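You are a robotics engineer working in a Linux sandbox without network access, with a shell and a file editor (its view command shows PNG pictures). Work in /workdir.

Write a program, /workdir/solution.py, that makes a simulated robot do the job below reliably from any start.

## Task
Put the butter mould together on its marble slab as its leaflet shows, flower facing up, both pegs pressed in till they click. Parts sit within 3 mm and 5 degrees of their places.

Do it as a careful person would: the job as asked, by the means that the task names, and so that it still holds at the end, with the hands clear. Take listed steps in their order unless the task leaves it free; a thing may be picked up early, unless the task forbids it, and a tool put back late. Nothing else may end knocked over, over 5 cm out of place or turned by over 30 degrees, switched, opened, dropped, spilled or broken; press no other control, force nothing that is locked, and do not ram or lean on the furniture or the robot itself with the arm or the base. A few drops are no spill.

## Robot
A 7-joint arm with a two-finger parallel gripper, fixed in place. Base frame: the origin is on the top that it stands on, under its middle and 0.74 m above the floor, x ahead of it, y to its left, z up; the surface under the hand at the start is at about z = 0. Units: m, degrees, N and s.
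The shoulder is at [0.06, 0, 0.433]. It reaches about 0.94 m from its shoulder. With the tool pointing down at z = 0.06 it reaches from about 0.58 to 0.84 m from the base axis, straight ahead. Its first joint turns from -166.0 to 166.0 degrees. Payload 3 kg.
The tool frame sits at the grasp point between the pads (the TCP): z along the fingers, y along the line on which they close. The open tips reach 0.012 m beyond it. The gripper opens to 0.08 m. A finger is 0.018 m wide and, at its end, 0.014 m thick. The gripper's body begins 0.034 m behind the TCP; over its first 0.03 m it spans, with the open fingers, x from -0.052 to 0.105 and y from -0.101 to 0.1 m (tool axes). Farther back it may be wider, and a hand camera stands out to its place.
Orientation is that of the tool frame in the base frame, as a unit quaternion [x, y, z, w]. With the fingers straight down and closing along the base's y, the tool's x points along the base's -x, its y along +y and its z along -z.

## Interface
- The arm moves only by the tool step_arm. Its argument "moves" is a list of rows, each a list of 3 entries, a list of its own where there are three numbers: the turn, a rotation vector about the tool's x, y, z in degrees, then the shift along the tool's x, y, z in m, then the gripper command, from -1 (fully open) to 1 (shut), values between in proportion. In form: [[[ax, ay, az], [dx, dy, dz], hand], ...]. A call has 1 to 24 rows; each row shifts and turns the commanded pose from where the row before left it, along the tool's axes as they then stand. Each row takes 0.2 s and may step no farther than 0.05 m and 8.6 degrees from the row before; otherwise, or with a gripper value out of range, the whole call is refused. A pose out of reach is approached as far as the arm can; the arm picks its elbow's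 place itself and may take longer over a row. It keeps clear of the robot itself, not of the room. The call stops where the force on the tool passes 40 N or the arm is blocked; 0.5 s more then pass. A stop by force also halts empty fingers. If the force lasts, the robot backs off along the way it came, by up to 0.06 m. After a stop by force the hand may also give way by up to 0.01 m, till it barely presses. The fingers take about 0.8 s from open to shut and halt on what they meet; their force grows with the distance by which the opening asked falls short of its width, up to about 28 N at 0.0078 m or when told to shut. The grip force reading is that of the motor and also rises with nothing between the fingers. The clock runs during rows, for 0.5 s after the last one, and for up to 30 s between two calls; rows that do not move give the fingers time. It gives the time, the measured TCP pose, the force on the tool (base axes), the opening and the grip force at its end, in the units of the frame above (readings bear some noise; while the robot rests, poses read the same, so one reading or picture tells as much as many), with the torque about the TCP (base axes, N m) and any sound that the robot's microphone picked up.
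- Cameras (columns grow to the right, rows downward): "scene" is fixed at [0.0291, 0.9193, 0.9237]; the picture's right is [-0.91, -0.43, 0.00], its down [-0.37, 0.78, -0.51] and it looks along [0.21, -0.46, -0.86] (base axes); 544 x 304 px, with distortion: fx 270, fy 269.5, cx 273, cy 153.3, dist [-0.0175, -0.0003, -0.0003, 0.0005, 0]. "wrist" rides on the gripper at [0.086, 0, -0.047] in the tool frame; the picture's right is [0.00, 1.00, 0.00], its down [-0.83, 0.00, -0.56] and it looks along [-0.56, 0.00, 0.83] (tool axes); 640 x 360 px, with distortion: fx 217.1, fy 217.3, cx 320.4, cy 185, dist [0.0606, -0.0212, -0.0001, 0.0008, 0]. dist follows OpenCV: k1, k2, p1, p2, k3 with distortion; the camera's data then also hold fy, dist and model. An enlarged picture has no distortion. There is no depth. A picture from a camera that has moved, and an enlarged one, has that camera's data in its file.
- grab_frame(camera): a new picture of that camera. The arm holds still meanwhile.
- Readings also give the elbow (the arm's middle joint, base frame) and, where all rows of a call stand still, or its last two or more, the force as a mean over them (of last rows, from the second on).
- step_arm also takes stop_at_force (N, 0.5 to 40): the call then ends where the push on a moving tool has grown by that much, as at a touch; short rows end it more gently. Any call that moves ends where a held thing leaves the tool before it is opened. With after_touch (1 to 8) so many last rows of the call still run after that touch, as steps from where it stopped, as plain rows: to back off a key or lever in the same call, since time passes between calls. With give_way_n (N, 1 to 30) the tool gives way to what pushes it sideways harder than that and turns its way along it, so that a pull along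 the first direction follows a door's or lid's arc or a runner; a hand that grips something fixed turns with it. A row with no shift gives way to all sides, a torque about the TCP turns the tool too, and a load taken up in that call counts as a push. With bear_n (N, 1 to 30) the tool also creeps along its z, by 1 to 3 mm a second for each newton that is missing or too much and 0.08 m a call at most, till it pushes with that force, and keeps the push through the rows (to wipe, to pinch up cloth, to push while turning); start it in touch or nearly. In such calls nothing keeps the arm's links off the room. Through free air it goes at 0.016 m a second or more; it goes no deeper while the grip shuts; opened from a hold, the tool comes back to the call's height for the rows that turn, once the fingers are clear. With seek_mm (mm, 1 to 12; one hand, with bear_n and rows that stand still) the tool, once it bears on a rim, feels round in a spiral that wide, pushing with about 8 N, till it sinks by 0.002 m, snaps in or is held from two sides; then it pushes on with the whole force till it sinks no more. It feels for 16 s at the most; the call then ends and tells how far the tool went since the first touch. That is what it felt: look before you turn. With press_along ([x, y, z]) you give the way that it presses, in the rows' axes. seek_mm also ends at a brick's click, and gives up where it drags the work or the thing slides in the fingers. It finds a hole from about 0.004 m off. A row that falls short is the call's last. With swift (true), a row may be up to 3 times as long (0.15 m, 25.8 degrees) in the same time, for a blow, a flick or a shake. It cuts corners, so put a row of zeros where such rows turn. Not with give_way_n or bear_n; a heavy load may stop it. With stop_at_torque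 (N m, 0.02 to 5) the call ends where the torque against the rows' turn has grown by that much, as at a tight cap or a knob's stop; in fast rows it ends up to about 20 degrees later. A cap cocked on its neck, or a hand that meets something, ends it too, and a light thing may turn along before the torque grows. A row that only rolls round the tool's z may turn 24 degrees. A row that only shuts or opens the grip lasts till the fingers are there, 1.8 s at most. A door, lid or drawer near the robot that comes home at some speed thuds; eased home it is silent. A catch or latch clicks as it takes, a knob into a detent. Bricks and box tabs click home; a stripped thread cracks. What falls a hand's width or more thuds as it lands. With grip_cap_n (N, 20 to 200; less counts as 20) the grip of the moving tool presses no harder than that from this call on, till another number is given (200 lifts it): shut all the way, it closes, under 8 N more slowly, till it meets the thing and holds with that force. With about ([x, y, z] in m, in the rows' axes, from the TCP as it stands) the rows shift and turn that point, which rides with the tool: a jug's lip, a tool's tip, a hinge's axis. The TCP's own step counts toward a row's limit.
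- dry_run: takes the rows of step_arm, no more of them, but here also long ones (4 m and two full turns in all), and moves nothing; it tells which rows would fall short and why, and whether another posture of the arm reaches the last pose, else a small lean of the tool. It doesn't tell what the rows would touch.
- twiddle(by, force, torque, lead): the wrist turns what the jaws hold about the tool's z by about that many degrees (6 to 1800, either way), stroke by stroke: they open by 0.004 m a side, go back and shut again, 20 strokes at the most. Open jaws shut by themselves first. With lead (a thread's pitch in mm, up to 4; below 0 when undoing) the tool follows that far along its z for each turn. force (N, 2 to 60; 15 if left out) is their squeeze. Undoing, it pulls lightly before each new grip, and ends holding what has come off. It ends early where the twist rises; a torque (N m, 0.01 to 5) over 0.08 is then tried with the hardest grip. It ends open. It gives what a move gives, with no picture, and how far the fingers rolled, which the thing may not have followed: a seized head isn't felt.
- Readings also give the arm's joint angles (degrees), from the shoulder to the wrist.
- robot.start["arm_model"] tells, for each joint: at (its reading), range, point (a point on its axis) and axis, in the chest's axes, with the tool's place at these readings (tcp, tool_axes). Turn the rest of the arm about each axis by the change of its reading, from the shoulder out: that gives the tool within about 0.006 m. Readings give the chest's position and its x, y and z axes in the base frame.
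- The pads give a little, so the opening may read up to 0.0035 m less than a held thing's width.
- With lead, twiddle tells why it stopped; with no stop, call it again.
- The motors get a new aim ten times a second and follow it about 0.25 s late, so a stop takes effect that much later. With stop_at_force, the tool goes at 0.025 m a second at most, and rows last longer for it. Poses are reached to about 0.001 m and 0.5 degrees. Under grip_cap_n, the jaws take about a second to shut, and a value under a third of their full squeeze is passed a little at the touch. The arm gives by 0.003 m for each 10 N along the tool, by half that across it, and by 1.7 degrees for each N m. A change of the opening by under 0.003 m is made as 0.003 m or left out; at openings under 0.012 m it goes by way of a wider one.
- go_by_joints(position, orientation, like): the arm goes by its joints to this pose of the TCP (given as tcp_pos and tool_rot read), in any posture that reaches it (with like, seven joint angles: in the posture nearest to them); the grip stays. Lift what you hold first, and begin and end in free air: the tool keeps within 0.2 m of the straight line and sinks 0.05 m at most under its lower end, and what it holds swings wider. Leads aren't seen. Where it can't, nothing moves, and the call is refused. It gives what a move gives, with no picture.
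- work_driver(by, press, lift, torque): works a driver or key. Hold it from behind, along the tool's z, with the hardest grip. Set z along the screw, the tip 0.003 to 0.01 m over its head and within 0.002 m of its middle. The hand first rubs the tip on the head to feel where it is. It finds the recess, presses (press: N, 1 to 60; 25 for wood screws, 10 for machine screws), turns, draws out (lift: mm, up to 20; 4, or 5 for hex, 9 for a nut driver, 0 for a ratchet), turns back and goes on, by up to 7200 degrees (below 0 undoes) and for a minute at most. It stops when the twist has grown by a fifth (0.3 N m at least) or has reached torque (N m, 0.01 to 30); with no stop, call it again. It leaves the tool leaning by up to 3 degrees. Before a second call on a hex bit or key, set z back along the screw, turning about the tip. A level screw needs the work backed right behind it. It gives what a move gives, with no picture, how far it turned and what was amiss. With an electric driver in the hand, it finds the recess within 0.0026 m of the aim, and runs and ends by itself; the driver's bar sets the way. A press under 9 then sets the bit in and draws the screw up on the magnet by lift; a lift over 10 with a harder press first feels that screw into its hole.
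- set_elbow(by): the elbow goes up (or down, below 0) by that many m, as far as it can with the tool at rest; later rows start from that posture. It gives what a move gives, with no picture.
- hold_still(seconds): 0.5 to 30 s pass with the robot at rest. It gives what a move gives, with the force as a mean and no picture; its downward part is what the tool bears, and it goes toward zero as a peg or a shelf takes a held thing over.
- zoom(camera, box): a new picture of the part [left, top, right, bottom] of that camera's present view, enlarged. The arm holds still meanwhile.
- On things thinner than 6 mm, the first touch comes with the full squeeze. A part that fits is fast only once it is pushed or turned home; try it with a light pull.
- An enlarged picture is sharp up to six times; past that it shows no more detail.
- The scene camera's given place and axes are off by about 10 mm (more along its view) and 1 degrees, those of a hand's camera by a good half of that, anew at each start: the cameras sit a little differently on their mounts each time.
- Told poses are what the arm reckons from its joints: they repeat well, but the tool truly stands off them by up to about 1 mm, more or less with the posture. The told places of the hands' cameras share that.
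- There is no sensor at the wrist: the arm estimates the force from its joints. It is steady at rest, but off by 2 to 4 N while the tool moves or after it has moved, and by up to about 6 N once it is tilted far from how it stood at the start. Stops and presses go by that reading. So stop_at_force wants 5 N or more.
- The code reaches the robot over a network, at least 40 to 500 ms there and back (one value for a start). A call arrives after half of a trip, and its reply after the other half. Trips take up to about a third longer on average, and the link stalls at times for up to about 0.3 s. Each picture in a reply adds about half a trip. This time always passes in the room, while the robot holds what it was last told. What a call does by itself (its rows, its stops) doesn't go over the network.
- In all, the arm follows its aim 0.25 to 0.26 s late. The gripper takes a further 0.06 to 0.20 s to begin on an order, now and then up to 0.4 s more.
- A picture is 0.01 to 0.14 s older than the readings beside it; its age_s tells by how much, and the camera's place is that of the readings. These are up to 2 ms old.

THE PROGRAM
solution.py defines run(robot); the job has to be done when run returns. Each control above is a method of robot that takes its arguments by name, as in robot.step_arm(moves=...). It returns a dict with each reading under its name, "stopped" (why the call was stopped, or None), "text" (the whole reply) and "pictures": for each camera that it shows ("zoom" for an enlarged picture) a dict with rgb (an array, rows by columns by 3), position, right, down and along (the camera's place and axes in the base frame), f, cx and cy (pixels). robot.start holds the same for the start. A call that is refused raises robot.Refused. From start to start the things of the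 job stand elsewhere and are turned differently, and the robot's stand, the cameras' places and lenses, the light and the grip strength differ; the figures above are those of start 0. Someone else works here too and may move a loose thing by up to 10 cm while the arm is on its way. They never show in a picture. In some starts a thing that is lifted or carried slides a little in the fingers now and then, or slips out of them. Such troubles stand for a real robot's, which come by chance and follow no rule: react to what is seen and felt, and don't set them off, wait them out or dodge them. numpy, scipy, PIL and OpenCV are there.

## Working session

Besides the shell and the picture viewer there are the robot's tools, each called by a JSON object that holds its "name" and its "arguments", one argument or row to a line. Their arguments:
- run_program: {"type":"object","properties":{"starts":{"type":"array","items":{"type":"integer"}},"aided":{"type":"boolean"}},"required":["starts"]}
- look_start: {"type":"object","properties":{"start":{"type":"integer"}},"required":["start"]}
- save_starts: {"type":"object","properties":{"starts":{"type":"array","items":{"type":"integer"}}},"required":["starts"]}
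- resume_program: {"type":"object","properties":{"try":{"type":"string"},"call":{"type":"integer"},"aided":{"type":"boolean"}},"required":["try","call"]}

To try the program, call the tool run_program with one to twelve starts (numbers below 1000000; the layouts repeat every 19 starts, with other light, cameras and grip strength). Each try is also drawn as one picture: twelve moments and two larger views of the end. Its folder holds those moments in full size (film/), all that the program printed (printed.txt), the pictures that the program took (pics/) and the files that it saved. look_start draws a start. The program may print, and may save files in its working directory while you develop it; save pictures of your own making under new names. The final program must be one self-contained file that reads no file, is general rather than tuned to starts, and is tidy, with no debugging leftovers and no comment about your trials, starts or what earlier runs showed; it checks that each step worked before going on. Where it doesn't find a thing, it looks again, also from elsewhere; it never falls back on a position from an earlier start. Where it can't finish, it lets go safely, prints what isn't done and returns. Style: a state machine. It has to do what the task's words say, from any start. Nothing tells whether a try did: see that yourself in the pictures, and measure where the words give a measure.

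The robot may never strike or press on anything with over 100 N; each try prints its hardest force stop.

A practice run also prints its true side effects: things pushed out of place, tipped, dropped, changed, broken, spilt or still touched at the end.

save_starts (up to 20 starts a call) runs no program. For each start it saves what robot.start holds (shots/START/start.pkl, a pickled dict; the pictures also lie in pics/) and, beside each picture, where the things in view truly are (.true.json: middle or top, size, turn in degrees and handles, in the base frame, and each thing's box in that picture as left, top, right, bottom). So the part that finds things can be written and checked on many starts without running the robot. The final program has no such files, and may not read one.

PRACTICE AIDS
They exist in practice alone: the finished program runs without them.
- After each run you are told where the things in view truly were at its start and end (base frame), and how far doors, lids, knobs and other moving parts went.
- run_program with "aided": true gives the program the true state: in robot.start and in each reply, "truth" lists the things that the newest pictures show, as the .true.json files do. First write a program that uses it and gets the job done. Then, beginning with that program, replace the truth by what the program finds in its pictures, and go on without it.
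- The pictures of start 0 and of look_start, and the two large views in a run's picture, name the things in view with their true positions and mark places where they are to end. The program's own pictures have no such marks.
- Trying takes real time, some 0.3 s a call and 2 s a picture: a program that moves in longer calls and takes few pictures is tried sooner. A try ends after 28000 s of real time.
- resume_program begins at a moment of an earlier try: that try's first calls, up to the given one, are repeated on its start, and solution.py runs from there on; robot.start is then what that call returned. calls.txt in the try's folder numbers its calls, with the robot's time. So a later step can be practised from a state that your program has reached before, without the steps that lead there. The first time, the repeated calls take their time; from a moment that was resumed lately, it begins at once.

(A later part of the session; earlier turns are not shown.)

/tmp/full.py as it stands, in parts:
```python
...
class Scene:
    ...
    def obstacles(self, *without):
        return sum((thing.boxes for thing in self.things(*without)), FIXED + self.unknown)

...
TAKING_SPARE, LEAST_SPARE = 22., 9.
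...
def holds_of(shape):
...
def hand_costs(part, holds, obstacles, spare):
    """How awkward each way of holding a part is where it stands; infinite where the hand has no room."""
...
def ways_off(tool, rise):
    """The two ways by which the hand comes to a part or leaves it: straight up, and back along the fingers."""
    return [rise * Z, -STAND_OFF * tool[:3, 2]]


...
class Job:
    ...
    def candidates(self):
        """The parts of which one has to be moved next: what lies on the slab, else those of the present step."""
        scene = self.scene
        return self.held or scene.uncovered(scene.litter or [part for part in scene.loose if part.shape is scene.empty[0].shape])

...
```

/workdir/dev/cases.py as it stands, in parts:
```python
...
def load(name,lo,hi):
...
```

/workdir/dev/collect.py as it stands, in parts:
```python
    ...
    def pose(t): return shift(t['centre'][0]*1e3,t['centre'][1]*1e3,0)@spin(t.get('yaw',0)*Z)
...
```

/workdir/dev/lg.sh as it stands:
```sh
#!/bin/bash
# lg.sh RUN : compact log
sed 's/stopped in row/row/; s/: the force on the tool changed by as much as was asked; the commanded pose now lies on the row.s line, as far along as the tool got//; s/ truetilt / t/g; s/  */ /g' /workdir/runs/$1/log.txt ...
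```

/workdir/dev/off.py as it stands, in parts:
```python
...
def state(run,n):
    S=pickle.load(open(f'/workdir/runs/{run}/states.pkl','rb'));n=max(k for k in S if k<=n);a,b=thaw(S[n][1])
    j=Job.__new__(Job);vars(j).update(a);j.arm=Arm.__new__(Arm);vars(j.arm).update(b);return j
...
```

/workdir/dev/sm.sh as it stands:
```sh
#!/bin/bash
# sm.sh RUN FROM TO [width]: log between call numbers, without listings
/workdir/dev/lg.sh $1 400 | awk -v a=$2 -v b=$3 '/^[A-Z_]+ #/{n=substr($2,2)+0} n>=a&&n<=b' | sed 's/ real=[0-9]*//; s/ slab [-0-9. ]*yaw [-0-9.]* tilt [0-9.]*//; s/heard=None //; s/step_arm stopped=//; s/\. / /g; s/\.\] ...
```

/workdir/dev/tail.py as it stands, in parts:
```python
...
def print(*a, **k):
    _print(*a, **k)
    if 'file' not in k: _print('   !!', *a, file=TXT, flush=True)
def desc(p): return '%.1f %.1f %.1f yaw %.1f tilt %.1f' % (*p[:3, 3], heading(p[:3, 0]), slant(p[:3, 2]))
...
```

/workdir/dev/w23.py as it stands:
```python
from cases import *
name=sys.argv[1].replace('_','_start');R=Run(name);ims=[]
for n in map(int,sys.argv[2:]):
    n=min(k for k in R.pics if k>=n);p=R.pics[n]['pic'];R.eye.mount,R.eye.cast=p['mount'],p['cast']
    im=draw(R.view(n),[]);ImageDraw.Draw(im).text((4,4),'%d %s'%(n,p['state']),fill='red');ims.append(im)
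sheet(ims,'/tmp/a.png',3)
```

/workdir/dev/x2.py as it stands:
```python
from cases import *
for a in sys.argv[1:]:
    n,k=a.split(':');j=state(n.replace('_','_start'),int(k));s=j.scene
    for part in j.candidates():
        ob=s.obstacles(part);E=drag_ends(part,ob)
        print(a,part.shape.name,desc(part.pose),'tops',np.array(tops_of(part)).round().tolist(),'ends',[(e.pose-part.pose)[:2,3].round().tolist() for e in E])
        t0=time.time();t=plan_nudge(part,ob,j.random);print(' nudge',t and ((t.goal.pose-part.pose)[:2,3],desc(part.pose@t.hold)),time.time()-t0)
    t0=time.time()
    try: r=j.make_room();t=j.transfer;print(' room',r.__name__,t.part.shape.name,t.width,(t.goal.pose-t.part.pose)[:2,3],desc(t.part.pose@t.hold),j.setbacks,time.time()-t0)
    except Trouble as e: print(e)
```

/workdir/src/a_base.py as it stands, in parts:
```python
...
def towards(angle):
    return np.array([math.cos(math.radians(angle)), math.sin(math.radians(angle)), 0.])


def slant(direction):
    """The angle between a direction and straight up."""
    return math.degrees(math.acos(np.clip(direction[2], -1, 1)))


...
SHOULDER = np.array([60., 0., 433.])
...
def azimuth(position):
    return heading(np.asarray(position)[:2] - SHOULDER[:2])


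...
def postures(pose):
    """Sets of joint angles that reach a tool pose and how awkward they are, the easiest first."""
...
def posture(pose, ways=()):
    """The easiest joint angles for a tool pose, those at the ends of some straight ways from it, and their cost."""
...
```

```bash
cd /workdir/dev; ./sm.sh 037_start140 140 300 200 | grep -v "^ \(peg\|plunger\|check\|#.* sup\|short\|long\)" | head -50; for s in 138 148 136; do echo == $s; grep -B6 -A3 '!! \(grip\|align\|search\|approach\)' ../runs/037_start$s/log.txt | sed 's/  */ /g' | grep -v "^ \(check\|short\|long\)" | cut -c1-200; done | head -80
```

```text
INSERT #144 t=284
 #146 row 2 f=[1.4, -0.4, 0.2] tcp=[328.7 124.7 83.1] w=9.9 q=[ 24 23 5 161 30 6 -1]
 ends [ 0.4 -0.2 0.1] q [ 24 23 5 161 30 6 -1]
 plan yoke cost 3.2 hold [ 0 0 33] tilt 1 w 18 drop 3.5 seat q [-52 40 19 163 31 -24 -66] [ 45 22 0 156 0 2 44]
APPROACH #149 t=296
 yoke 279.3 -171.0 7.4 yaw 0.0 tilt 0.2 [err [-0.8 -1.1 -0.6] 0 t0]
 width 17.1 q [-52 40 19 163 30 -24 -65]
 #161 row 1: the held thing left the tool; the commanded pose is now the measured one f=[-0.1, -0.1, 0.9] tcp=[ 280.9 -172 88.9] w=0.0 q=[-52 26 20 168 32 -15 -65]
 !! bring: the part slipped out of the fingers
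SEARCH #161 t=314
 yoke 279.5 -120.9 6.8 yaw 0.1 tilt 0.4 [err [-0.6 -0.9 -1.2] 0 t0]
 yoke 278.9 -140.5 0.5 yaw 179.9 tilt 2.7 [err [-0.1 6.8 -2.5] 90 t90]
MAKE_ROOM #168 t=323
 plan yoke cost 0.0 hold [ 0.2 0 40.3] tilt 0 w 0 drop 0.0 rest 293.4 -78.1 6.8 yaw 0.1 tilt 0.4 q [ 4 36 -14 151 129 10 -106] [ 0 36 -5 148 142 5 -116]
APPROACH #168 t=323
 yoke 279.5 -121.6 7.1 yaw 0.3 tilt 1.2 [err [-0.6 -1.3 -0.9] 0 t0]
DRAG #173 t=360
 #175 row 8 f=[1.4, -0.4, 1.7] tcp=[ 280 -120.8 48.3] w=0.0 q=[ 7 36 -16 151 130 11 -106]
SEARCH #177 t=368
 yoke 287.7 -102.5 15.7 yaw 0.1 tilt 89.2 [err [-0.3 -0.5 -1.1] 84 t90]
 yoke 279.0 -162.5 15.7 yaw 180.0 tilt 89.6 [err [-0.9 -0.5 -1.2] 84 t90]
 plan yoke cost 11.2 hold [ 0 -8 20] tilt 10 w 16 drop 0.0 rest 297.5 -333.5 53.8 yaw -11.3 tilt 90.0 q [ -8 40 -15 162 -30 -13 -172] [-75 64 2 93 27 99 12]
APPROACH #185 t=381
 yoke 287.1 -102.3 16.2 yaw 0.1 tilt 90.1 [err [-0.9 -0.3 -0.9] 84 t90]
 width 15.7 q [ -6 40 -17 162 -35 -13 -167]
PUT_DOWN #197 t=430
 #198 row 13 f=[3.9, 1.1, 0.6] tcp=[ 277.3 -336.8 54 ] w=15.7 q=[-74 64 2 93 27 99 12]
 plan yoke cost 6.0 hold [44 0 31] tilt 60 w 18 drop 5.5 seat q [ -73 31 -3 150 116 62 -180] [ 32 29 4 134 21 45 16]
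APPROACH #200 t=436
 yoke 299.4 -334.0 53.9 yaw 62.9 tilt 89.9 [err [ 0.7 -1.3 -0.1] 74 t90]
 width 17.3 q [ -74 31 -2 150 116 61 -180]
 #210 go_by_joints stopped=the held thing left the tool; the commanded pose is now the measured one f=[1.3, -1.6, 1.2] tcp=[ 357.2 -292.4 211.2] w=0.0 q=[ -58 10 -4 154 104 59 -143]
 !! bring: the part slipped out of the fingers
SEARCH #210 t=453
 yoke 278.9 -163.1 16.1 yaw 179.9 tilt 90.2 [err [-1 -1.1 -0.9] 83 t90]
 yoke 376.5 -265.9 53.8 yaw -87.1 tilt 90.0 [err [-0.5 -1.5 -0.2] -82 t90]
 plan yoke cost 6.2 hold [44 0 31] tilt 60 w 18 drop 5.5 seat q [ -58 30 -1 153 128 62 -182] [ 32 29 4 134 21 45 16]
APPROACH #217 t=466
 yoke 376.6 -265.4 54.0 yaw 2.8 tilt 89.5 [err [-0.3 -1.2 0.1] 8 t90]
 width 17.3 q [ -56 30 -2 152 128 61 -182]
ALIGN #230 t=504
INSERT #235 t=508
 ends [-0.4 0.2 -0.4] q [ 30 29 4 133 21 46 16]
 plan yoke cost 11.4 hold [ 0 8 20] tilt 20 w 16 drop 0.0 rest 40.8 452.2 53.8 yaw -87.6 tilt 90.0 q [ -18 37 -11 153 151 31 -178] [ 66 54 6 112 61 72 16]
APPROACH #239 t=516
 yoke 280.1 -162.4 15.6 yaw -180.0 tilt 89.5 [err [ 0.1 -0.4 -1.3] 83 t90]
 #247 dry_run would fall short: row 1 (row 1: the arm would meet the robot's body; short by 0.065 m and 0.0 degrees; another posture of the arm reaches the last pose)
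 !! grip: the yoke is out of reach
 plan yoke cost 11.5 hold [47 10 14] tilt 21 w 28 drop 0.0 rest 40.8 452.2 53.8 yaw -87.6 tilt 90.0 q [-36 36 -5 157 149 33 -10] [ 72 46 -1 117 64 78 -164]
APPROACH #247 t=533
== 138
 plan flower print cost 5.4 hold [-40. 0. 17.5] tilt 10 w 54 drop 2 seat q [ 14. 39. -16. 155. 123. 24. -34.] [ 51. 35. -11. 151. 129. 18. 0.]
APPROACH #41 t=120 real=493
 flower print 259.8 -23.3 7.7 yaw 90.0 tilt 0.3 [err [-0.3 -0.4 -0.3] -0 truetilt 0]
GRIP #47 t=156 real=568
 #49 step_arm stopped=stopped in row 13: the force on the tool changed by as much as was asked; the commanded pose now lies on the row's line, as far along as the tool got heard=None f=[-1.5, 0.3, 1.4
 #50 step_arm stopped=stopped in row 2: the force on the tool changed by as much as was asked; the commanded pose now lies on the row's line, as far along as the tool got heard=None f=[-1.6, 0.3, 2.1]
 !! grip: the fingers did not close squarely on the flower print
CHOOSE #52 t=164 real=590
SEARCH #52 t=164 real=590
 flower print 259.7 -23.3 7.1 yaw 89.7 tilt 0.7 [err [-0.3 -0.3 -0.9] -0 truetilt 0]
== 148
 peg 75.6 -503.6 3.8 yaw 35.8 tilt 85.7 [err [11.2 7.8 0.8] 0 truetilt 86]
 plunger 239.8 -278.0 8.0 yaw 163.3 tilt 0.3 [err [-0.3 -0.2 -0. ] 0 truetilt 0]
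CHOOSE #277 t=562 real=2057
 plan peg cost 5.9 hold [ 6. -0. 97.] tilt 36 w 20.5 drop 11 seat q [-105. 59. 3. 91. 23. 60. 24.] [ -7. 19. -2. 158. -20. 52. -182.]
 (choose took 7 s cpu)
APPROACH #277 t=562 real=2075
 !! approach: the peg is not where it was
CHOOSE #281 t=576 real=2111
SEARCH #281 t=576 real=2111
 peg 65.1 -511.4 4.1 yaw 35.7 tilt 86.4 [err [0.5 0. 0.4] 0 truetilt 86]
--
APPROACH #288 t=588 real=2163
 peg 64.8 -511.1 2.5 yaw 22.3 tilt 85.7 [err [ 0.3 0.3 -0.6] 0 truetilt 86]
GRIP #291 t=605 real=2203
 width 19.2 q [-99. 53. -0. 103. 18. 37. 30.]
BRING #295 t=612 real=2218
ALIGN #300 t=622 real=2256
 !! align: the mould does not look as it should
INSPECT #303 t=622 real=2269
CHOOSE #310 t=635 real=2319
 plan peg cost 6.6 hold [ 6.2 -0.7 95.9] tilt 30 w 20.5 drop 11 seat q [-23. -5. -8. 154. 1. 61. 2.] [ -63. 30. 2. 156. 47. 66. -184.]
 (choose took 7 s cpu)
BRING #310 t=635 real=2327
ALIGN #313 t=649 real=2369
 !! align: the mould does not look as it should
INSPECT #316 t=649 real=2382
CHOOSE #323 t=662 real=2428
== 136
BRING #153 t=293 real=1095
 !! bring: the part slipped out of the fingers
CHOOSE #154 t=294 real=1101
SEARCH #154 t=294 real=1101
 #155 go_by_joints stopped=the held thing left the tool; the commanded pose is now the measured one heard=None f=[-1.9, 0.0, -1.0] tcp=[541.7 191.7 111.9] w=0.0 q=[ 20. 31. 1. 131. -1. 18. -23.]
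 #155 posture off [ 17.9 -9.3 -2.1 153.1 -0.6 36.2 -26. ] [ 20.5 31.4 0.9 130.9 -1.2 17.5 -23. ]
 !! search: the arm was stopped on its way
CHOOSE #155 t=295 real=1104
SEARCH #155 t=295 real=1105
```

```bash
cd /workdir/dev; OMP_NUM_THREADS=1 python x2.py 037_114:296 | cut -c1-600; cat > x8.py <<'EOF'
from cases import *
j=state('037_start114',296);s=j.scene;part=j.candidates()[0];ob=s.obstacles(part)
print(j.setbacks,[(t.shape.name,desc(t.pose)) for t in s.loose+s.fixtures if np.linalg.norm(t.centre-part.centre)<200])
h=holds_of(part.shape);c=hand_costs(part,h,ob,TAKING_SPARE);T=part.pose@h.poses;out=towards(azimuth(part.centre))
for i in np.flatnonzero(np.isfinite(c))[::5]:
    t=T[i];q,cs=postures(t);print(h.widths[i],t[:3,3].round(),'r %.0f'%np.linalg.norm((t[:3,3]-SHOULDER)[:2]),'out %.2f tilt %.0f'%(t[:3,2]@out,slant(-t[:3,2])),len(q),cs[:1],posture(t,ways_off(t,50))[1])
EOF
OMP_NUM_THREADS=1 python x8.py | cut -c1-700;  OMP_NUM_THREADS=1 python w23.py 037_114 292 294 296; sed -n 1,12p ../src/a_base.py; python - <<'EOF'
import pickle
s=pickle.load(open('/workdir/shots/0/start.pkl','rb'));print([j['range'] for j in s['arm_model']['joints']] if 'joints' in s['arm_model'] else s['arm_model'])
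EOF
```

```text
037_114:296 short board 245.0 812.8 28.3 yaw 83.5 tilt 108.6 tops [[212.0, 817.0, 23.0], [199.0, 818.0, 18.0], [225.0, 815.0, 27.0], [189.0, 820.0, 15.0], [235.0, 814.0, 30.0], [214.0, 836.0, 23.0], [201.0, 837.0, 18.0], [227.0, 834.0, 27.0]] ends [[-45.0, 5.0], [-44.0, -9.0], [-39.0, -22.0], [-31.0, -33.0], [-19.0, -41.0], [-5.0, -45.0], [5.0, 45.0], [-9.0, 44.0], [-22.0, 39.0], [-33.0, 31.0], [-41.0, 19.0], [-84.0, 10.0], [-83.0, -16.0], [-74.0, -41.0], [-58.0, -62.0], [-36.0, -77.0], [-10.0, -84.0], [10.0, 84.0], [-16.0, 83.0], [-41.0, 74.0], [-62.0, 58.0], [-77.0, 36.0]]
 nudge None 13.34172534942627
there is no way to take the short board
26 [('short board', '245.0 812.8 28.3 yaw 83.5 tilt 108.6'), ('tray', '295.8 752.7 0.1 yaw 83.1 tilt 0.1'), ('rails', '296.5 752.6 7.9 yaw 83.1 tilt 0.3'), ('rails', '355.9 745.4 7.9 yaw -97.0 tilt 0.2'), ('rails', '232.4 705.2 8.1 yaw 82.7 tilt 2.0'), ('rails', '245.7 814.6 8.6 yaw 82.8 tilt 2.1')]
63 [230. 814.  36.] r 832 out 0.07 tilt 59 0 [] inf
63 [230. 814.  36.] r 832 out 0.04 tilt 19 0 [] inf
63 [230. 814.  36.] r 832 out 0.02 tilt 2 0 [] inf
63 [230. 814.  36.] r 832 out -0.02 tilt 31 0 [] inf
63 [208. 817.  28.] r 830 out 0.06 tilt 39 0 [] inf
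63 [208. 817.  28.] r 830 out 0.03 tilt 9 0 [] inf
63 [208. 817.  28.] r 830 out 0.00 tilt 11 0 [] inf
63 [208. 817.  28.] r 830 out -0.04 tilt 51 0 [] inf
63 [187. 820.  21.] r 829 out 0.04 tilt 19 0 [] inf
63 [187. 820.  21.] r 829 out 0.02 tilt 2 0 [] inf
63 [230. 814.  34.] r 832 out 0.06 tilt 49 0 [] inf
63 [230. 814.  34.] r 832 out 0.04 tilt 19 0 [] inf
63 [230. 814.  34.] r 832 out 0.00 tilt 11 0 [] inf
63 [230. 814.  34.] r 832 out -0.02 tilt 31 0 [] inf
63 [209. 817.  27.] r 830 out 0.05 tilt 29 0 [] inf
63 [209. 817.  27.] r 830 out 0.03 tilt 9 0 [] inf
63 [209. 817.  27.] r 830 out -0.01 tilt 21 0 [] inf
63 [187. 820.  20.] r 829 out 0.06 tilt 39 0 [] inf
63 [187. 820.  20.] r 829 out 0.03 tilt 9 0 [] inf
63 [187. 820.  20.] r 829 out -0.01 tilt 21 0 [] inf
63 [231. 814.  33.] r 832 out 0.03 tilt 9 0 [] inf
63 [209. 817.  26.] r 830 out 0.06 tilt 49 0 [] inf
63 [209. 817.  26.] r 830 out 0.04 tilt 19 0 [] inf
63 [209. 817.  26.] r 830 out 0.00 tilt 11 0 [] inf
63 [209. 817.  26.] r 830 out -0.03 tilt 41 0 [] inf
63 [188. 820.  18.] r 829 out 0.04 tilt 19 0 [] inf
63 [188. 820.  18.] r 829 out 0.00 tilt 11 0 [] inf
"""Puts the butter mould together on its marble slab, in the order of its leaflet.

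Lengths are in mm, angles in degrees, forces in N. A pose is a 4 x 4 matrix. A part's own frame has
its origin in the middle of its foot, x along its length and z up.
"""
import itertools
import math
import time
from contextlib import suppress
from copy import copy
from dataclasses import dataclass
from functools import cache, cached_property, partial
{'at': [24.89, 2.03, 0.13, 134.7, 0.0, 43.29, 25.06], 'range': [[-164.0, 164.0], [-99.0, 99.0], [-164.0, 164.0], [6.0, 174.0], [-164.0, 164.0], [-33.0, 179.0], [-209.0, 119.0]], 'point': [[0.06, 0.0, 0.0], [0.06, 0.0, 0.0], [0.0701, 0.0047, 0.3158], [0.1448, 0.0396, 0.3129], [0.4378, 0.1764, 0.0899], [0.4378, 0.1764, 0.0899], [0.5175, 0.2136, -0.0171]], 'axis': [[0.0, 0.0, 1.0], [-0.4209, 0.9071, 0.0], [0.0321, 0.0149, 0.9994], [-0.423, 0.9061, 0.0001], [0.6212, 0.29, -0.728], [-0.4231, 0.9061, 0.0], [-0.0002, -0.0001, -1.0]], 'slides': [False, False, False, False, False, False, False], 'tcp': [0.5175, 0.2136, -0.1171], 'tool_axes': [[-1.0, 0.0005, 0.0002], [0.0005, 1.0, -0.0001], [-0.0002, -0.0001, -1.0]]}
```

View /tmp/a.png

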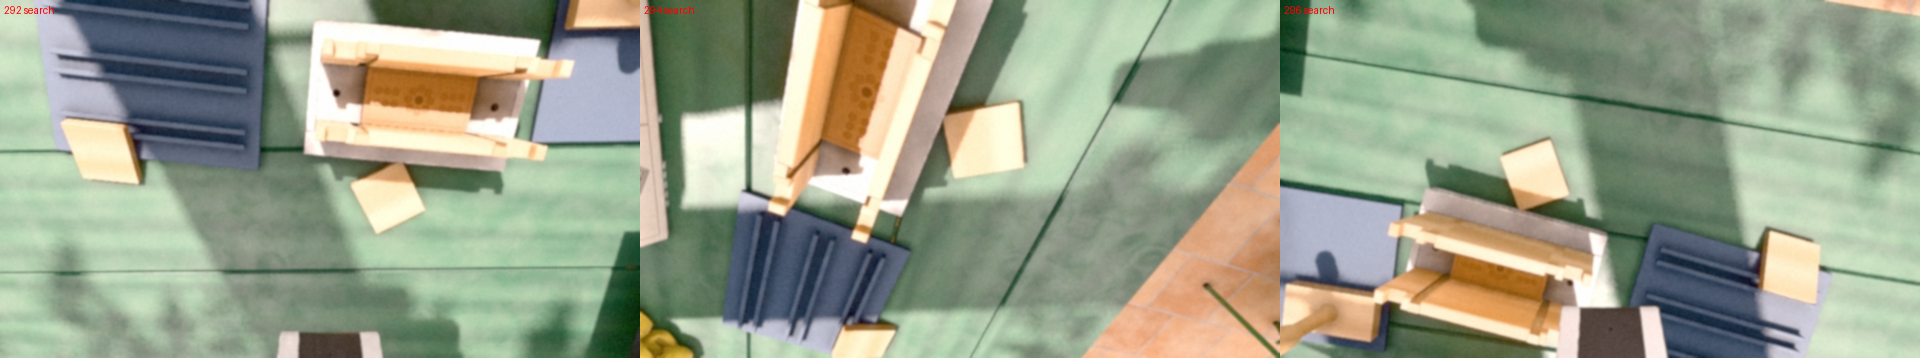

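```bash
cd /workdir; ls; wc -l src/*.py; cat src/h_job.py
```

```text
bak
data
dev
mk.sh
mont.py
pics
runs
shots
show_true.py
solution.py
src
start0
   254 src/a_base.py
   279 src/b_shapes.py
   114 src/c_arm.py
   317 src/d_vision.py
   232 src/d_vision_find.py
   112 src/e_route.py
   249 src/f_scene.py
   235 src/g_plan.py
   501 src/h_job.py
  2293 total


# ------------------------------------------------------------------------------------------ job

MOST_SETBACKS = 30
SEEN = .5
PLACE_TOLERANCE = np.array([2.5, 3.])
# For each try at putting a part in, how far the aim is shifted along the camera's sight and across it.
NUDGES = (0, 0), (0, 0), (1.1, 0), (-1.1, 0), (0, .9), (0, -.9)


class Job:
    """The state machine. Each state is a method that returns the next state."""

    def __init__(self, robot):
        self.robot, self.arm, self.eye, self.scene = robot, Arm(robot), Eye(), Scene()
        self.random = np.random.default_rng(0)
        self.wide = View(robot.start['pictures']['wrist'], fingers(self.arm.opening), self.eye)
        self.views, self.leads, self.shunned = [], [], []
        self.transfer, self.calibrated, self.setbacks, self.sweeps, self.tries = None, False, 0, 0, 0

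    def run(self):
        state = self.survey
        while state and self.setbacks < MOST_SETBACKS:
            try:
                state = state()
            except (Trouble, self.robot.Refused, ValueError, IndexError) as trouble:
                print(f'{state.__name__}: {trouble}')
                self.setbacks += 1
                state = self.recover(trouble)
        self.wind_up()

    def recover(self, trouble):
        """The state that gets the job going again."""
        if isinstance(trouble, SlabLost) or not self.calibrated:
            return self.survey
        if self.transfer and not isinstance(trouble, Slipped):
            self.shunned.append((self.transfer.goal if self.arm.loaded else self.transfer.part).pose @ self.transfer.hold)
        if isinstance(trouble, Upset):
            self.leads = [self.arm.pose[:3, 3]]
            at_mould = self.scene.filled and np.linalg.norm((self.leads[0] - self.scene.slab.centre)[:2]) < 180
            return self.inspect if at_mould else self.choose
        return self.inspect if isinstance(trouble, Stuck) else self.choose

    def wind_up(self):
        """Sets down what may still be in the fingers, takes the hand clear and tells what is not done."""
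        arm = self.arm
        if arm.loaded:
            with suppress(Trouble, self.robot.Refused):
                part = self.held[0]
                goals = rest_goals(self.scene, part)
                self.transfer = plan_transfer([part], goals, [], self.scene.obstacles(), [], self.transfer) or self.transfer
                if not self.transfer.goal.place:
                    self.go(self.above_goal(30))
        with suppress(Trouble, self.robot.Refused):
            if arm.loaded:
                arm.feel_to(shift(z=-arm.pose[2, 3]) @ arm.pose, 7)
                self.let_go()
            arm.move(shift(z=max(0, 240 - arm.aim[2, 3])) @ arm.aim)
        for place in self.scene.empty:
            print(f'not done: a {place.shape.name} is not in its place')
        for place in self.scene.unpressed:
            print(f'not done: a {place.shape.name} is not pressed home')

    # ------------------------------------------------------------------------- moving and looking

    @property
    def held(self):
        """The part in the fingers, as a list of one or none."""
        return [Thing(self.transfer.part.shape, self.arm.pose @ inverse(self.transfer.hold))] if self.arm.loaded else []

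    def with_held(self, boxes):
        """Some boxes of the tool together with those of the part that it holds."""
        return sum((part.boxes.moved(inverse(self.arm.pose)) for part in self.held), boxes)

    @property
    def hand(self):
        return self.with_held(hand_boxes(self.arm.opening))

    def open_jaws(self, tool, spares, part=None):
        """Opens the jaws by the most of these spares for which there is room as they come to a part or leave it."""
        way, obstacles = np.array([tool @ shift(z=-back) for back in (0, 20, 40)]), self.scene.obstacles(part)
        openings = np.minimum(self.transfer.width + np.array([*spares, LEAST_SPARE]), FULL_OPENING)
        gaps = np.array([fingers(opening).clearance(way, obstacles).min() for opening in openings])
        self.arm.set_jaws(max(openings[gaps > np.clip(gaps[-1] - .5, .5, 3)], default=openings[-1]))

    def go(self, tool, *ways):
        """Rises till the hand is clear, goes over by the joints and comes down to the end of the first way from a pose.

        The arm then stands so that it can go straight to that pose, and on by any of the ways.
        """
        arm, hand, obstacles = self.arm, self.hand, self.scene.obstacles()
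        stations, cost = posture(tool, ways)
        if np.isinf(cost):
            raise NoWay('a pose is out of reach')
        goal, last = (shift(*ways[0]) @ tool, stations[1]) if ways else (tool, stations[0])
        for room in (MARGIN, MARGIN, 2 * MARGIN, 3 * MARGIN):
            with suppress(NoWay):
                arm.move(lifted(arm.aim, arm.joints, hand, obstacles, room)[0])
            above, high = lifted(goal, last, hand, obstacles, room)
            if hand.clearance(np.linspace(goal, above, 12), obstacles).min() < 0:
                break
            with suppress(NoWay):
                for joints in route(arm.joints, high, hand, obstacles, self.random):
                    arm.take_posture(joints)
                return arm.move(goal)
        raise NoWay('there is no clear way for the arm')

    def picture(self, points=None, show_held=False):
        """A picture of the hand's camera at rest, enlarged round some points if they are given."""
        time.sleep(.35)
        if points is None:
            picture = self.robot.grab_frame(camera='wrist')['pictures']['wrist']
        else:
            picture = self.robot.zoom(camera='wrist', box=self.wide.box_round(points, self.arm.pose))['pictures']['zoom']
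        in_the_way = fingers(self.arm.opening)
        view = View(picture, in_the_way if show_held else self.with_held(in_the_way), self.eye)
        self.arm.pose = view.tool
        return view

    def look_from(self, poses, points=None):
        views = []
        for pose in poses:
            with suppress(NoWay):
                self.go(pose)
                views.append(self.picture(points))
        if not views:
            raise NoWay('there is no place to look from')
        return views

    def look_round(self, spot, radius, distances):
        """Enlarged pictures of the surroundings of a spot, from several sides."""
        rim = np.array([spot + radius * towards(angle) for angle in range(0, 360, 30)])
        obstacles = sum(self.scene.fences, self.scene.obstacles())
        return self.look_from(viewpoints(spot, distances, self.arm.joints, self.hand, obstacles, self.random), rim)

    def sweep(self):
        """Wide pictures from high over the table, from other places each time."""
        self.sweeps += 1
        angles = np.arange(-84, 85, 28) + 14 * (self.sweeps % 3 - 1)
        stops = zip(angles, itertools.cycle([(380, 30), (540, 25)][::(-1) ** self.sweeps]))
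        poses = [hand_pose(SHOULDER * (1, 1, 0) + reach * towards(angle) + 400 * Z, angle, pitch)
                 for angle, (reach, pitch) in stops]
        return self.look_from(poses[::-1] if azimuth(self.arm.pose[:3, 3]) > 0 else poses)

    # ------------------------------------------------------------------------------------ finding

    def survey(self):
        """Looks over the whole table for the slab."""
        self.views = self.sweep()
        self.scene.find_slab(self.views)
        return self.inspect if self.calibrated else self.calibrate

    def calibrate(self):
        """Learns from the slab how the camera truly sits, and maps the table."""
        scene, slab = self.scene, self.scene.slab
        near = self.look_round(slab.centre, 150, (440, 440, 440))
        self.eye.mount = np.eye(4)
        self.eye.mount, slab.pose = first_mount(slab, near, [])
        if self.eye.calibrate(slab, near, [], (4, 2.5)) > SEEN * .7:
            scene.find_fixtures(self.views + near)
            scene.map_table(self.views)
            near += self.look_round(slab.centre, 130, (280, 280, 200))
            self.calibrated = self.eye.calibrate(slab, near + self.views, scene.around(), (3, 2, 1.5)) > SEEN
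        if not self.calibrated:
            raise SlabLost('the slab does not fit its pictures')
        self.leads, self.views = scene.wood_spots(self.views), []
        return self.search

    def search(self):
        """Looks closely at the next place that may hold missing parts."""
        scene = self.scene
        if not self.leads:
            self.setbacks += 4
            views = self.sweep()
            scene.find_fixtures(views)
            self.leads = scene.wood_spots(views)
        if not self.leads:
            raise Trouble(f'no {scene.missing[0].name} was found')
        spot = self.leads.pop(0) * (1, 1, 0) + 40 * Z
        scene.find_parts(self.look_round(spot, 190, (360, 360, 360)), spot, thorough=self.setbacks > 0)
        if not scene.missing:
            self.leads = []
        return self.search if scene.missing and (self.leads or self.sweeps < 2) else self.choose

    # ------------------------------------------------------------------------------------- taking

    def candidates(self):
        """The parts of which one has to be moved next: what lies on the slab, else those of the present step."""
        scene = self.scene
        return self.held or scene.uncovered(scene.litter or [part for part in scene.loose if part.shape is scene.empty[0].shape])

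    def goals_for(self, part):
        """A part goes to the mould if it is its turn and nothing lies in the way there; else it is put aside."""
        scene = self.scene
        if part.shape is scene.empty[0].shape and all(other is part for other in scene.litter):
            return seat_goals(scene, scene.next_places)
        return rest_goals(scene, part)

    def plan(self, parts, aside=()):
        """The easiest transfer of one of these parts, as if some others were not there. None if there is no way."""
        scene, plans, held = self.scene, [], self.transfer if self.arm.loaded else None
        for regrip, part in itertools.product((False, True), parts):
            goals = self.goals_for(part)
            if goals and not (regrip and (not goals[0].place or any(plan.cost < 8 for plan in plans))):
                rests = rest_goals(scene, part) if regrip else []
                plans += filter(None, [plan_transfer([part], goals, rests, scene.obstacles(part, *aside), self.shunned, held)])
        return min(plans, key=lambda plan: plan.cost, default=None)

    def choose(self):
        """Plans how to bring a part to its place for the next step of the leaflet."""
        scene, loaded = self.scene, self.arm.loaded
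        if scene.unpressed and not loaded:
            return self.press
        if not scene.empty:
            return self.inspect
        if not loaded and (self.leads or not self.candidates()):
            return self.search
        transfer, self.tries = self.plan(self.candidates()), 0
        if not transfer and not loaded:
            return self.make_room
        if not transfer:
            self.setbacks += 4
            raise NoWay(f'there is no way to bring the {self.transfer.part.shape.name} to its place')
        self.transfer = transfer
        return self.bring if loaded else self.approach

    def make_room(self):
        """For a part that cannot be taken, plans to put a neighbour aside or to drag the part to a better place."""
        scene, parts = self.scene, self.candidates()
        self.setbacks += 1
        for count, part in itertools.product(range(4), parts):
            goals, aside = self.goals_for(part), scene.neighbours(part)[:count]
            if len(aside) < count or not goals:
                continue
            rests = rest_goals(scene, part) if goals[0].place else []
            self.transfer = ((aside and self.plan([part], aside))
                             or plan_drag(part, goals, rests, scene.obstacles(part, *aside), self.shunned))
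            if self.transfer and aside:
                self.transfer = self.plan(aside[-1:]) or self.plan(aside)
            if self.transfer:
                return self.approach
        self.setbacks += 3
        for part in parts:
            self.transfer = plan_nudge(part, scene.obstacles(part), self.random)
            if self.transfer:
                return self.approach
        self.leads = [part.centre for part in parts]
        raise NoWay(f'there is no way to take the {parts[0].shape.name}')

    def approach(self):
        """Goes up to the part and checks that it still stands as it did."""
        scene, transfer, part = self.scene, self.transfer, self.transfer.part
        tool = part.pose @ transfer.hold
        if transfer.width:
            self.open_jaws(tool, (TAKING_SPARE, 15), part)
            self.go(tool, *ways_off(tool, 50)[::-1])
        else:
            self.arm.set_jaws(0)
            self.go(tool, 40 * Z, (transfer.goal.pose - part.pose)[:3, 3])
        views = [self.picture(part.surroundings)]
        found, fit = examine(part, views, scene.things(part), np.array([4, 4, 1, 1, 1, 3]))
        found = settled(found, views, scene.things(part))
        far, angle = misfit(part.shape, found.pose, part.pose)
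        if part.shape is PRINT and found.support > SEEN + .2 and far < 6 and angle > 150:
            part.pose = found.pose
            raise Trouble('seen from close by, the flower print lies the other way up')
        if fit.support < SEEN or max(far, angle) > 6:
            scene.loose.remove(part)
            self.leads.insert(0, part.centre)
            raise Trouble(f'the {part.shape.name} is not where it was')
        part.pose = found.pose
        return self.grip if transfer.width else self.drag

    def drag(self):
        """Bears on the part with the shut fingertips and draws it along."""
        arm, transfer, part = self.arm, self.transfer, self.transfer.part
        tool = part.pose @ transfer.hold
        self.leads = [transfer.goal.pose[:3, 3]]
        arm.move(shift(z=15) @ tool)
        arm.feel_to(shift(z=-5) @ tool, 6, 2)
        arm.aim = arm.pose
        end = shift(*(transfer.goal.pose - part.pose)[:2, 3]) @ arm.aim
        arm.follow([end], 5, bear_n=9, press_along=(-arm.aim[2, :3]).tolist())
        arm.move(shift(z=40) @ arm.pose)
        return self.search

    def grip(self):
        """Takes the part. The force readings drift as the arm moves, so a first stop on the way does not count."""
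        arm, transfer = self.arm, self.transfer
        part, tool = transfer.part, transfer.part.pose @ transfer.hold
        arm.move(tool @ shift(z=-STAND_OFF))
        if not arm.reaches(tool):
            raise NoWay(f'the {part.shape.name} is out of reach')
        opening = arm.opening
        if any(arm.feel_to(tool, 9, 5) < 3 for _ in range(2)):
            arm.set_jaws(0)
            arm.loaded = abs(arm.opening + .6 - transfer.width) < 3.5
        if not arm.loaded:
            arm.set_jaws(opening)
            arm.move(tool @ shift(z=-STAND_OFF), 15)
            self.leads = [part.centre]
            raise Trouble(f'the fingers did not close squarely on the {part.shape.name}')
        self.scene.loose.remove(part)
        arm.clicked = False
        return self.bring

    # ------------------------------------------------------------------------------------ placing

    def above_goal(self, height):
        """The pose of the tool that holds the part so high over its goal."""
        tool = self.transfer.goal.pose @ self.transfer.hold
        across = unit(tool[:3, 1] * (1, 1, 0))
        return shift(*np.dot(NUDGES[self.tries], [np.cross(across, Z), across]) + height * Z) @ tool

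    def bring(self):
        goal = self.transfer.goal
        self.go(self.above_goal(0), *ways_off(self.above_goal(0), goal.hover + 15))
        if not self.arm.reaches(self.above_goal(0)):
            raise NoWay(f'the place for the {self.transfer.part.shape.name} is out of reach')
        return self.align if goal.place else self.put_down

    def measure(self):
        """Finds how the part sits in the fingers and where the mould stands; tells the doubt about the latter.

        A long board goes into the slab itself, so for it the play of the other parts must not count.
        """
        scene, transfer, part = self.scene, self.transfer, self.held[0]
        both = np.concatenate([carry(pose, part.shape.corners) for pose in (part.pose, scene.in_place(transfer.goal.place).pose)])
        views = [self.picture(None, True), self.picture(both, True)]
        part, turn = self.held[0], 4 if part.shape is PLUNGER else .7
        for doubt in ((3, 1, 3, .7, 4, turn), (9, 1, 9, 1.5, 12, turn)):
            in_hand = locate([part], views, scene.things(), self.arm.pose, np.array(doubt))
            if in_hand.support > SEEN + .1:
                break
        if in_hand.support < SEEN * .7:
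            raise Trouble(f'the {part.shape.name} cannot be made out in the fingers')
        part.pose = in_hand.motion @ part.pose
        if part.shape is PEG:
            part = leaned(part, self.picture(part.pose[None, :3, 3], True))
        transfer.hold = inverse(part.pose) @ self.arm.pose
        for view in views:
            view.hand += Boxes(part.boxes.poses, part.boxes.halves + 3)
        seat, scene.slab.pose = inverse(scene.slab.pose) @ transfer.goal.pose, level(scene.slab.pose)
        mould = scene.mould()
        for other in mould[1:]:
            other.slack = part.shape is LONG_BOARD
        fit = locate(mould, views, scene.around(), shift(*scene.slab.centre), np.array([2, 2, 1.5, .2, .2, .5]))
        if fit.support < SEEN:
            raise Stuck('the mould does not look as it should')
        scene.slab.pose = fit.motion @ scene.slab.pose
        transfer.goal.pose = scene.slab.pose @ seat
        return fit.doubt[:2].max()

    def look_past(self):
        """Measures from one side, where the part in the fingers does not hide the ends of the slab."""
        arm, here = self.arm, self.arm.aim
        sides = np.array([shift(*way * unit(here[:3, 1] * (1, 1, 0))) @ here for way in (50, -50)])
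        for pose, room in zip(sides, self.hand.clearance(sides, self.scene.obstacles())):
            if room > 6 and arm.reaches(pose):
                arm.move(pose, 12)
                self.measure()
                return arm.move(here, 12)

    def align(self):
        """Brings the part down to the rim of its place, gate by gate, by looking at both."""
        arm, transfer, gates = self.arm, self.transfer, self.transfer.goal.gates
        for look in range(3 + 2 * len(gates)):
            before = transfer.hold
            doubt = self.measure()
            if max(apart(before, transfer.hold)) > 7:
                self.setbacks += 1
                return self.choose
            if doubt > .15 and not look:
                self.look_past()
            gate = self.above_goal(gates[0])
            if np.linalg.norm((gate - arm.pose)[:3, 3] * (1, 1, .3)) < .7 + .12 * look and apart(arm.pose, gate)[1] < .8:
                gates.pop(0)
                if not gates:
                    break
            arm.feel_to(self.above_goal(gates[0]), 9, 5)
        return self.insert

    def insert(self):
        """Lowers the part into its place. A peg needs a firm push once it is in its hole."""
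        arm, goal = self.arm, self.transfer.goal
        if goal.place.shape is PEG:
            entered = arm.feel_to(self.above_goal(goal.hover - 25), 8) < 4 and arm.feel_to(self.above_goal(-2), 30) < 20
        else:
            beyond, slack = (0, 1) if goal.drop else (1.5, 4)
            end = self.above_goal(-beyond)
            entered = arm.feel_to(end, 9) < slack or not arm.stopped
            if not entered:
                arm.aim = arm.pose
                entered = arm.feel_to(shift(z=end[2, 3] - arm.pose[2, 3]) @ arm.pose, 9) < slack or not arm.stopped
        if entered:
            return self.release
        arm.follow([self.above_goal(goal.hover)], 10)
        self.tries = (self.tries + 1) % len(NUDGES)
        if self.tries:
            return self.align
        self.setbacks += 1
        raise Stuck(f'the {goal.place.shape.name} does not go into its place')

    def let_go(self):
        """Opens the jaws and draws them back."""
        arm = self.arm
        arm.loaded = False
        self.open_jaws(arm.pose, (36, 27, 18))
        with suppress(NoWay):
            arm.follow([arm.aim @ shift(z=-STAND_OFF)], 12)

    def put_down(self):
        """Sets the part on the table, to be taken anew."""
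        self.arm.feel_to(self.above_goal(-10), 7)
        self.scene.loose += self.held
        self.let_go()
        return self.choose

    def release(self):
        place = self.transfer.goal.place
        self.let_go()
        self.scene.filled.append(place)
        if place.shape is PEG:
            self.scene.unpressed.append(place)
        return self.verify

    def press(self):
        """Presses a peg in with the shut fingertips till it clicks."""
        arm, scene, place = self.arm, self.scene, self.scene.unpressed[0]
        arm.set_jaws(0)
        if arm.opening > 3:
            arm.set_jaws(FULL_OPENING / 2)
            raise Upset('something was still between the fingers')
        tool = fingertips_on(carry(scene.in_place(place).pose, PEG.size * Z), scene.obstacles())
        if tool is None:
            self.setbacks += 4
            raise Stuck('the fingertips cannot get to the peg')
        self.go(tool, 32 * Z)
        for aside in (0 * X, *(1.5 * towards(angle) for angle in (0, 180, 90, 270))):
            arm.feel_to(shift(*aside - 15 * Z) @ tool, *((39, 4) if aside.any() else (36, 2)))
            height = (arm.pose - tool)[2, 3]
            arm.follow([shift(z=35) @ tool], 15)
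            if arm.clicked:
                scene.unpressed.remove(place)
                return self.choose
            if height < 2.5:
                break
        self.setbacks += 3
        raise Stuck('the peg does not click')

    # ----------------------------------------------------------------------------------- checking

    def astray(self, place, views):
        """The part of a place as the pictures show it, if they show that it is not in that place.

        A board may have come to lean. A peg that has not been pressed yet may stand proud.
        """
        scene, raised = self.scene, place in self.scene.unpressed
        part, others = scene.in_place(place), scene.mould(place) + scene.around()
        _, in_place = examine(part, views, others, np.array([1, 1, .5, .5, .5, 1]), refine)
        leans = [spin(-7 * X), spin(7 * X)] if part.shape in (LONG_BOARD, SHORT_BOARD) else []
        steps, doubt = [np.eye(4), *([shift(z=8), shift(z=14)] if raised else leans)], np.array([2, 2, 2 + raised, 1.5, 1.5, 2])
        fits = [examine(Thing(part.shape, part.pose @ step), views, others, doubt) for step in steps]
        found, fit = max(fits, key=lambda pair: pair[1].evidence)
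        found.pose[2, 3] += max(0, part.centre[2] - found.centre[2])
        off = np.array(misfit(part.shape, found.pose, part.pose))
        gone = fit.support < SEEN + .05 if raised else in_place.evidence < -4
        shifted = (off > PLACE_TOLERANCE + (20 * raised, 0)).any() and fit.evidence > 1.1 * max(0, in_place.evidence) + 12
        return found if gone or shifted else None

    def verify(self):
        """Checks from where the hand is that the part has stayed in its place, and its neighbours in theirs."""
        scene = self.scene
        view = self.picture(scene.in_place(self.transfer.goal.place).surroundings)
        in_order = all(scene.locked(place) or not self.astray(place, [view]) for place in scene.filled[::-1])
        return self.choose if in_order else self.inspect

    def inspect(self):
        """Checks from several sides where the slab is, and that all that was put on it is in its place."""
        scene = self.scene
        views = self.look_round(scene.slab.centre + 40 * Z, 140, (280, 280, 280))
        slab, fit = examine(scene.slab, views, scene.mould()[1:] + scene.around(), np.array([4, 4, 1, .2, .2, 2]))
        if fit.support < SEEN:
            raise SlabLost('the slab is not where it was')
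        scene.slab = slab
        for place in scene.filled[::-1]:
            part = None if scene.locked(place) else self.astray(place, views)
            if part:
                print(f'inspect: a {place.shape.name} is not in its place')
                self.setbacks += 2
                scene.vacate(place)
                scene.loose.append(part)
                if part.support < SEEN + .2:
                    self.leads = [part.centre]
                break
        return self.choose if scene.empty or scene.unpressed else None


def run(robot):
    Job(robot).run()
```

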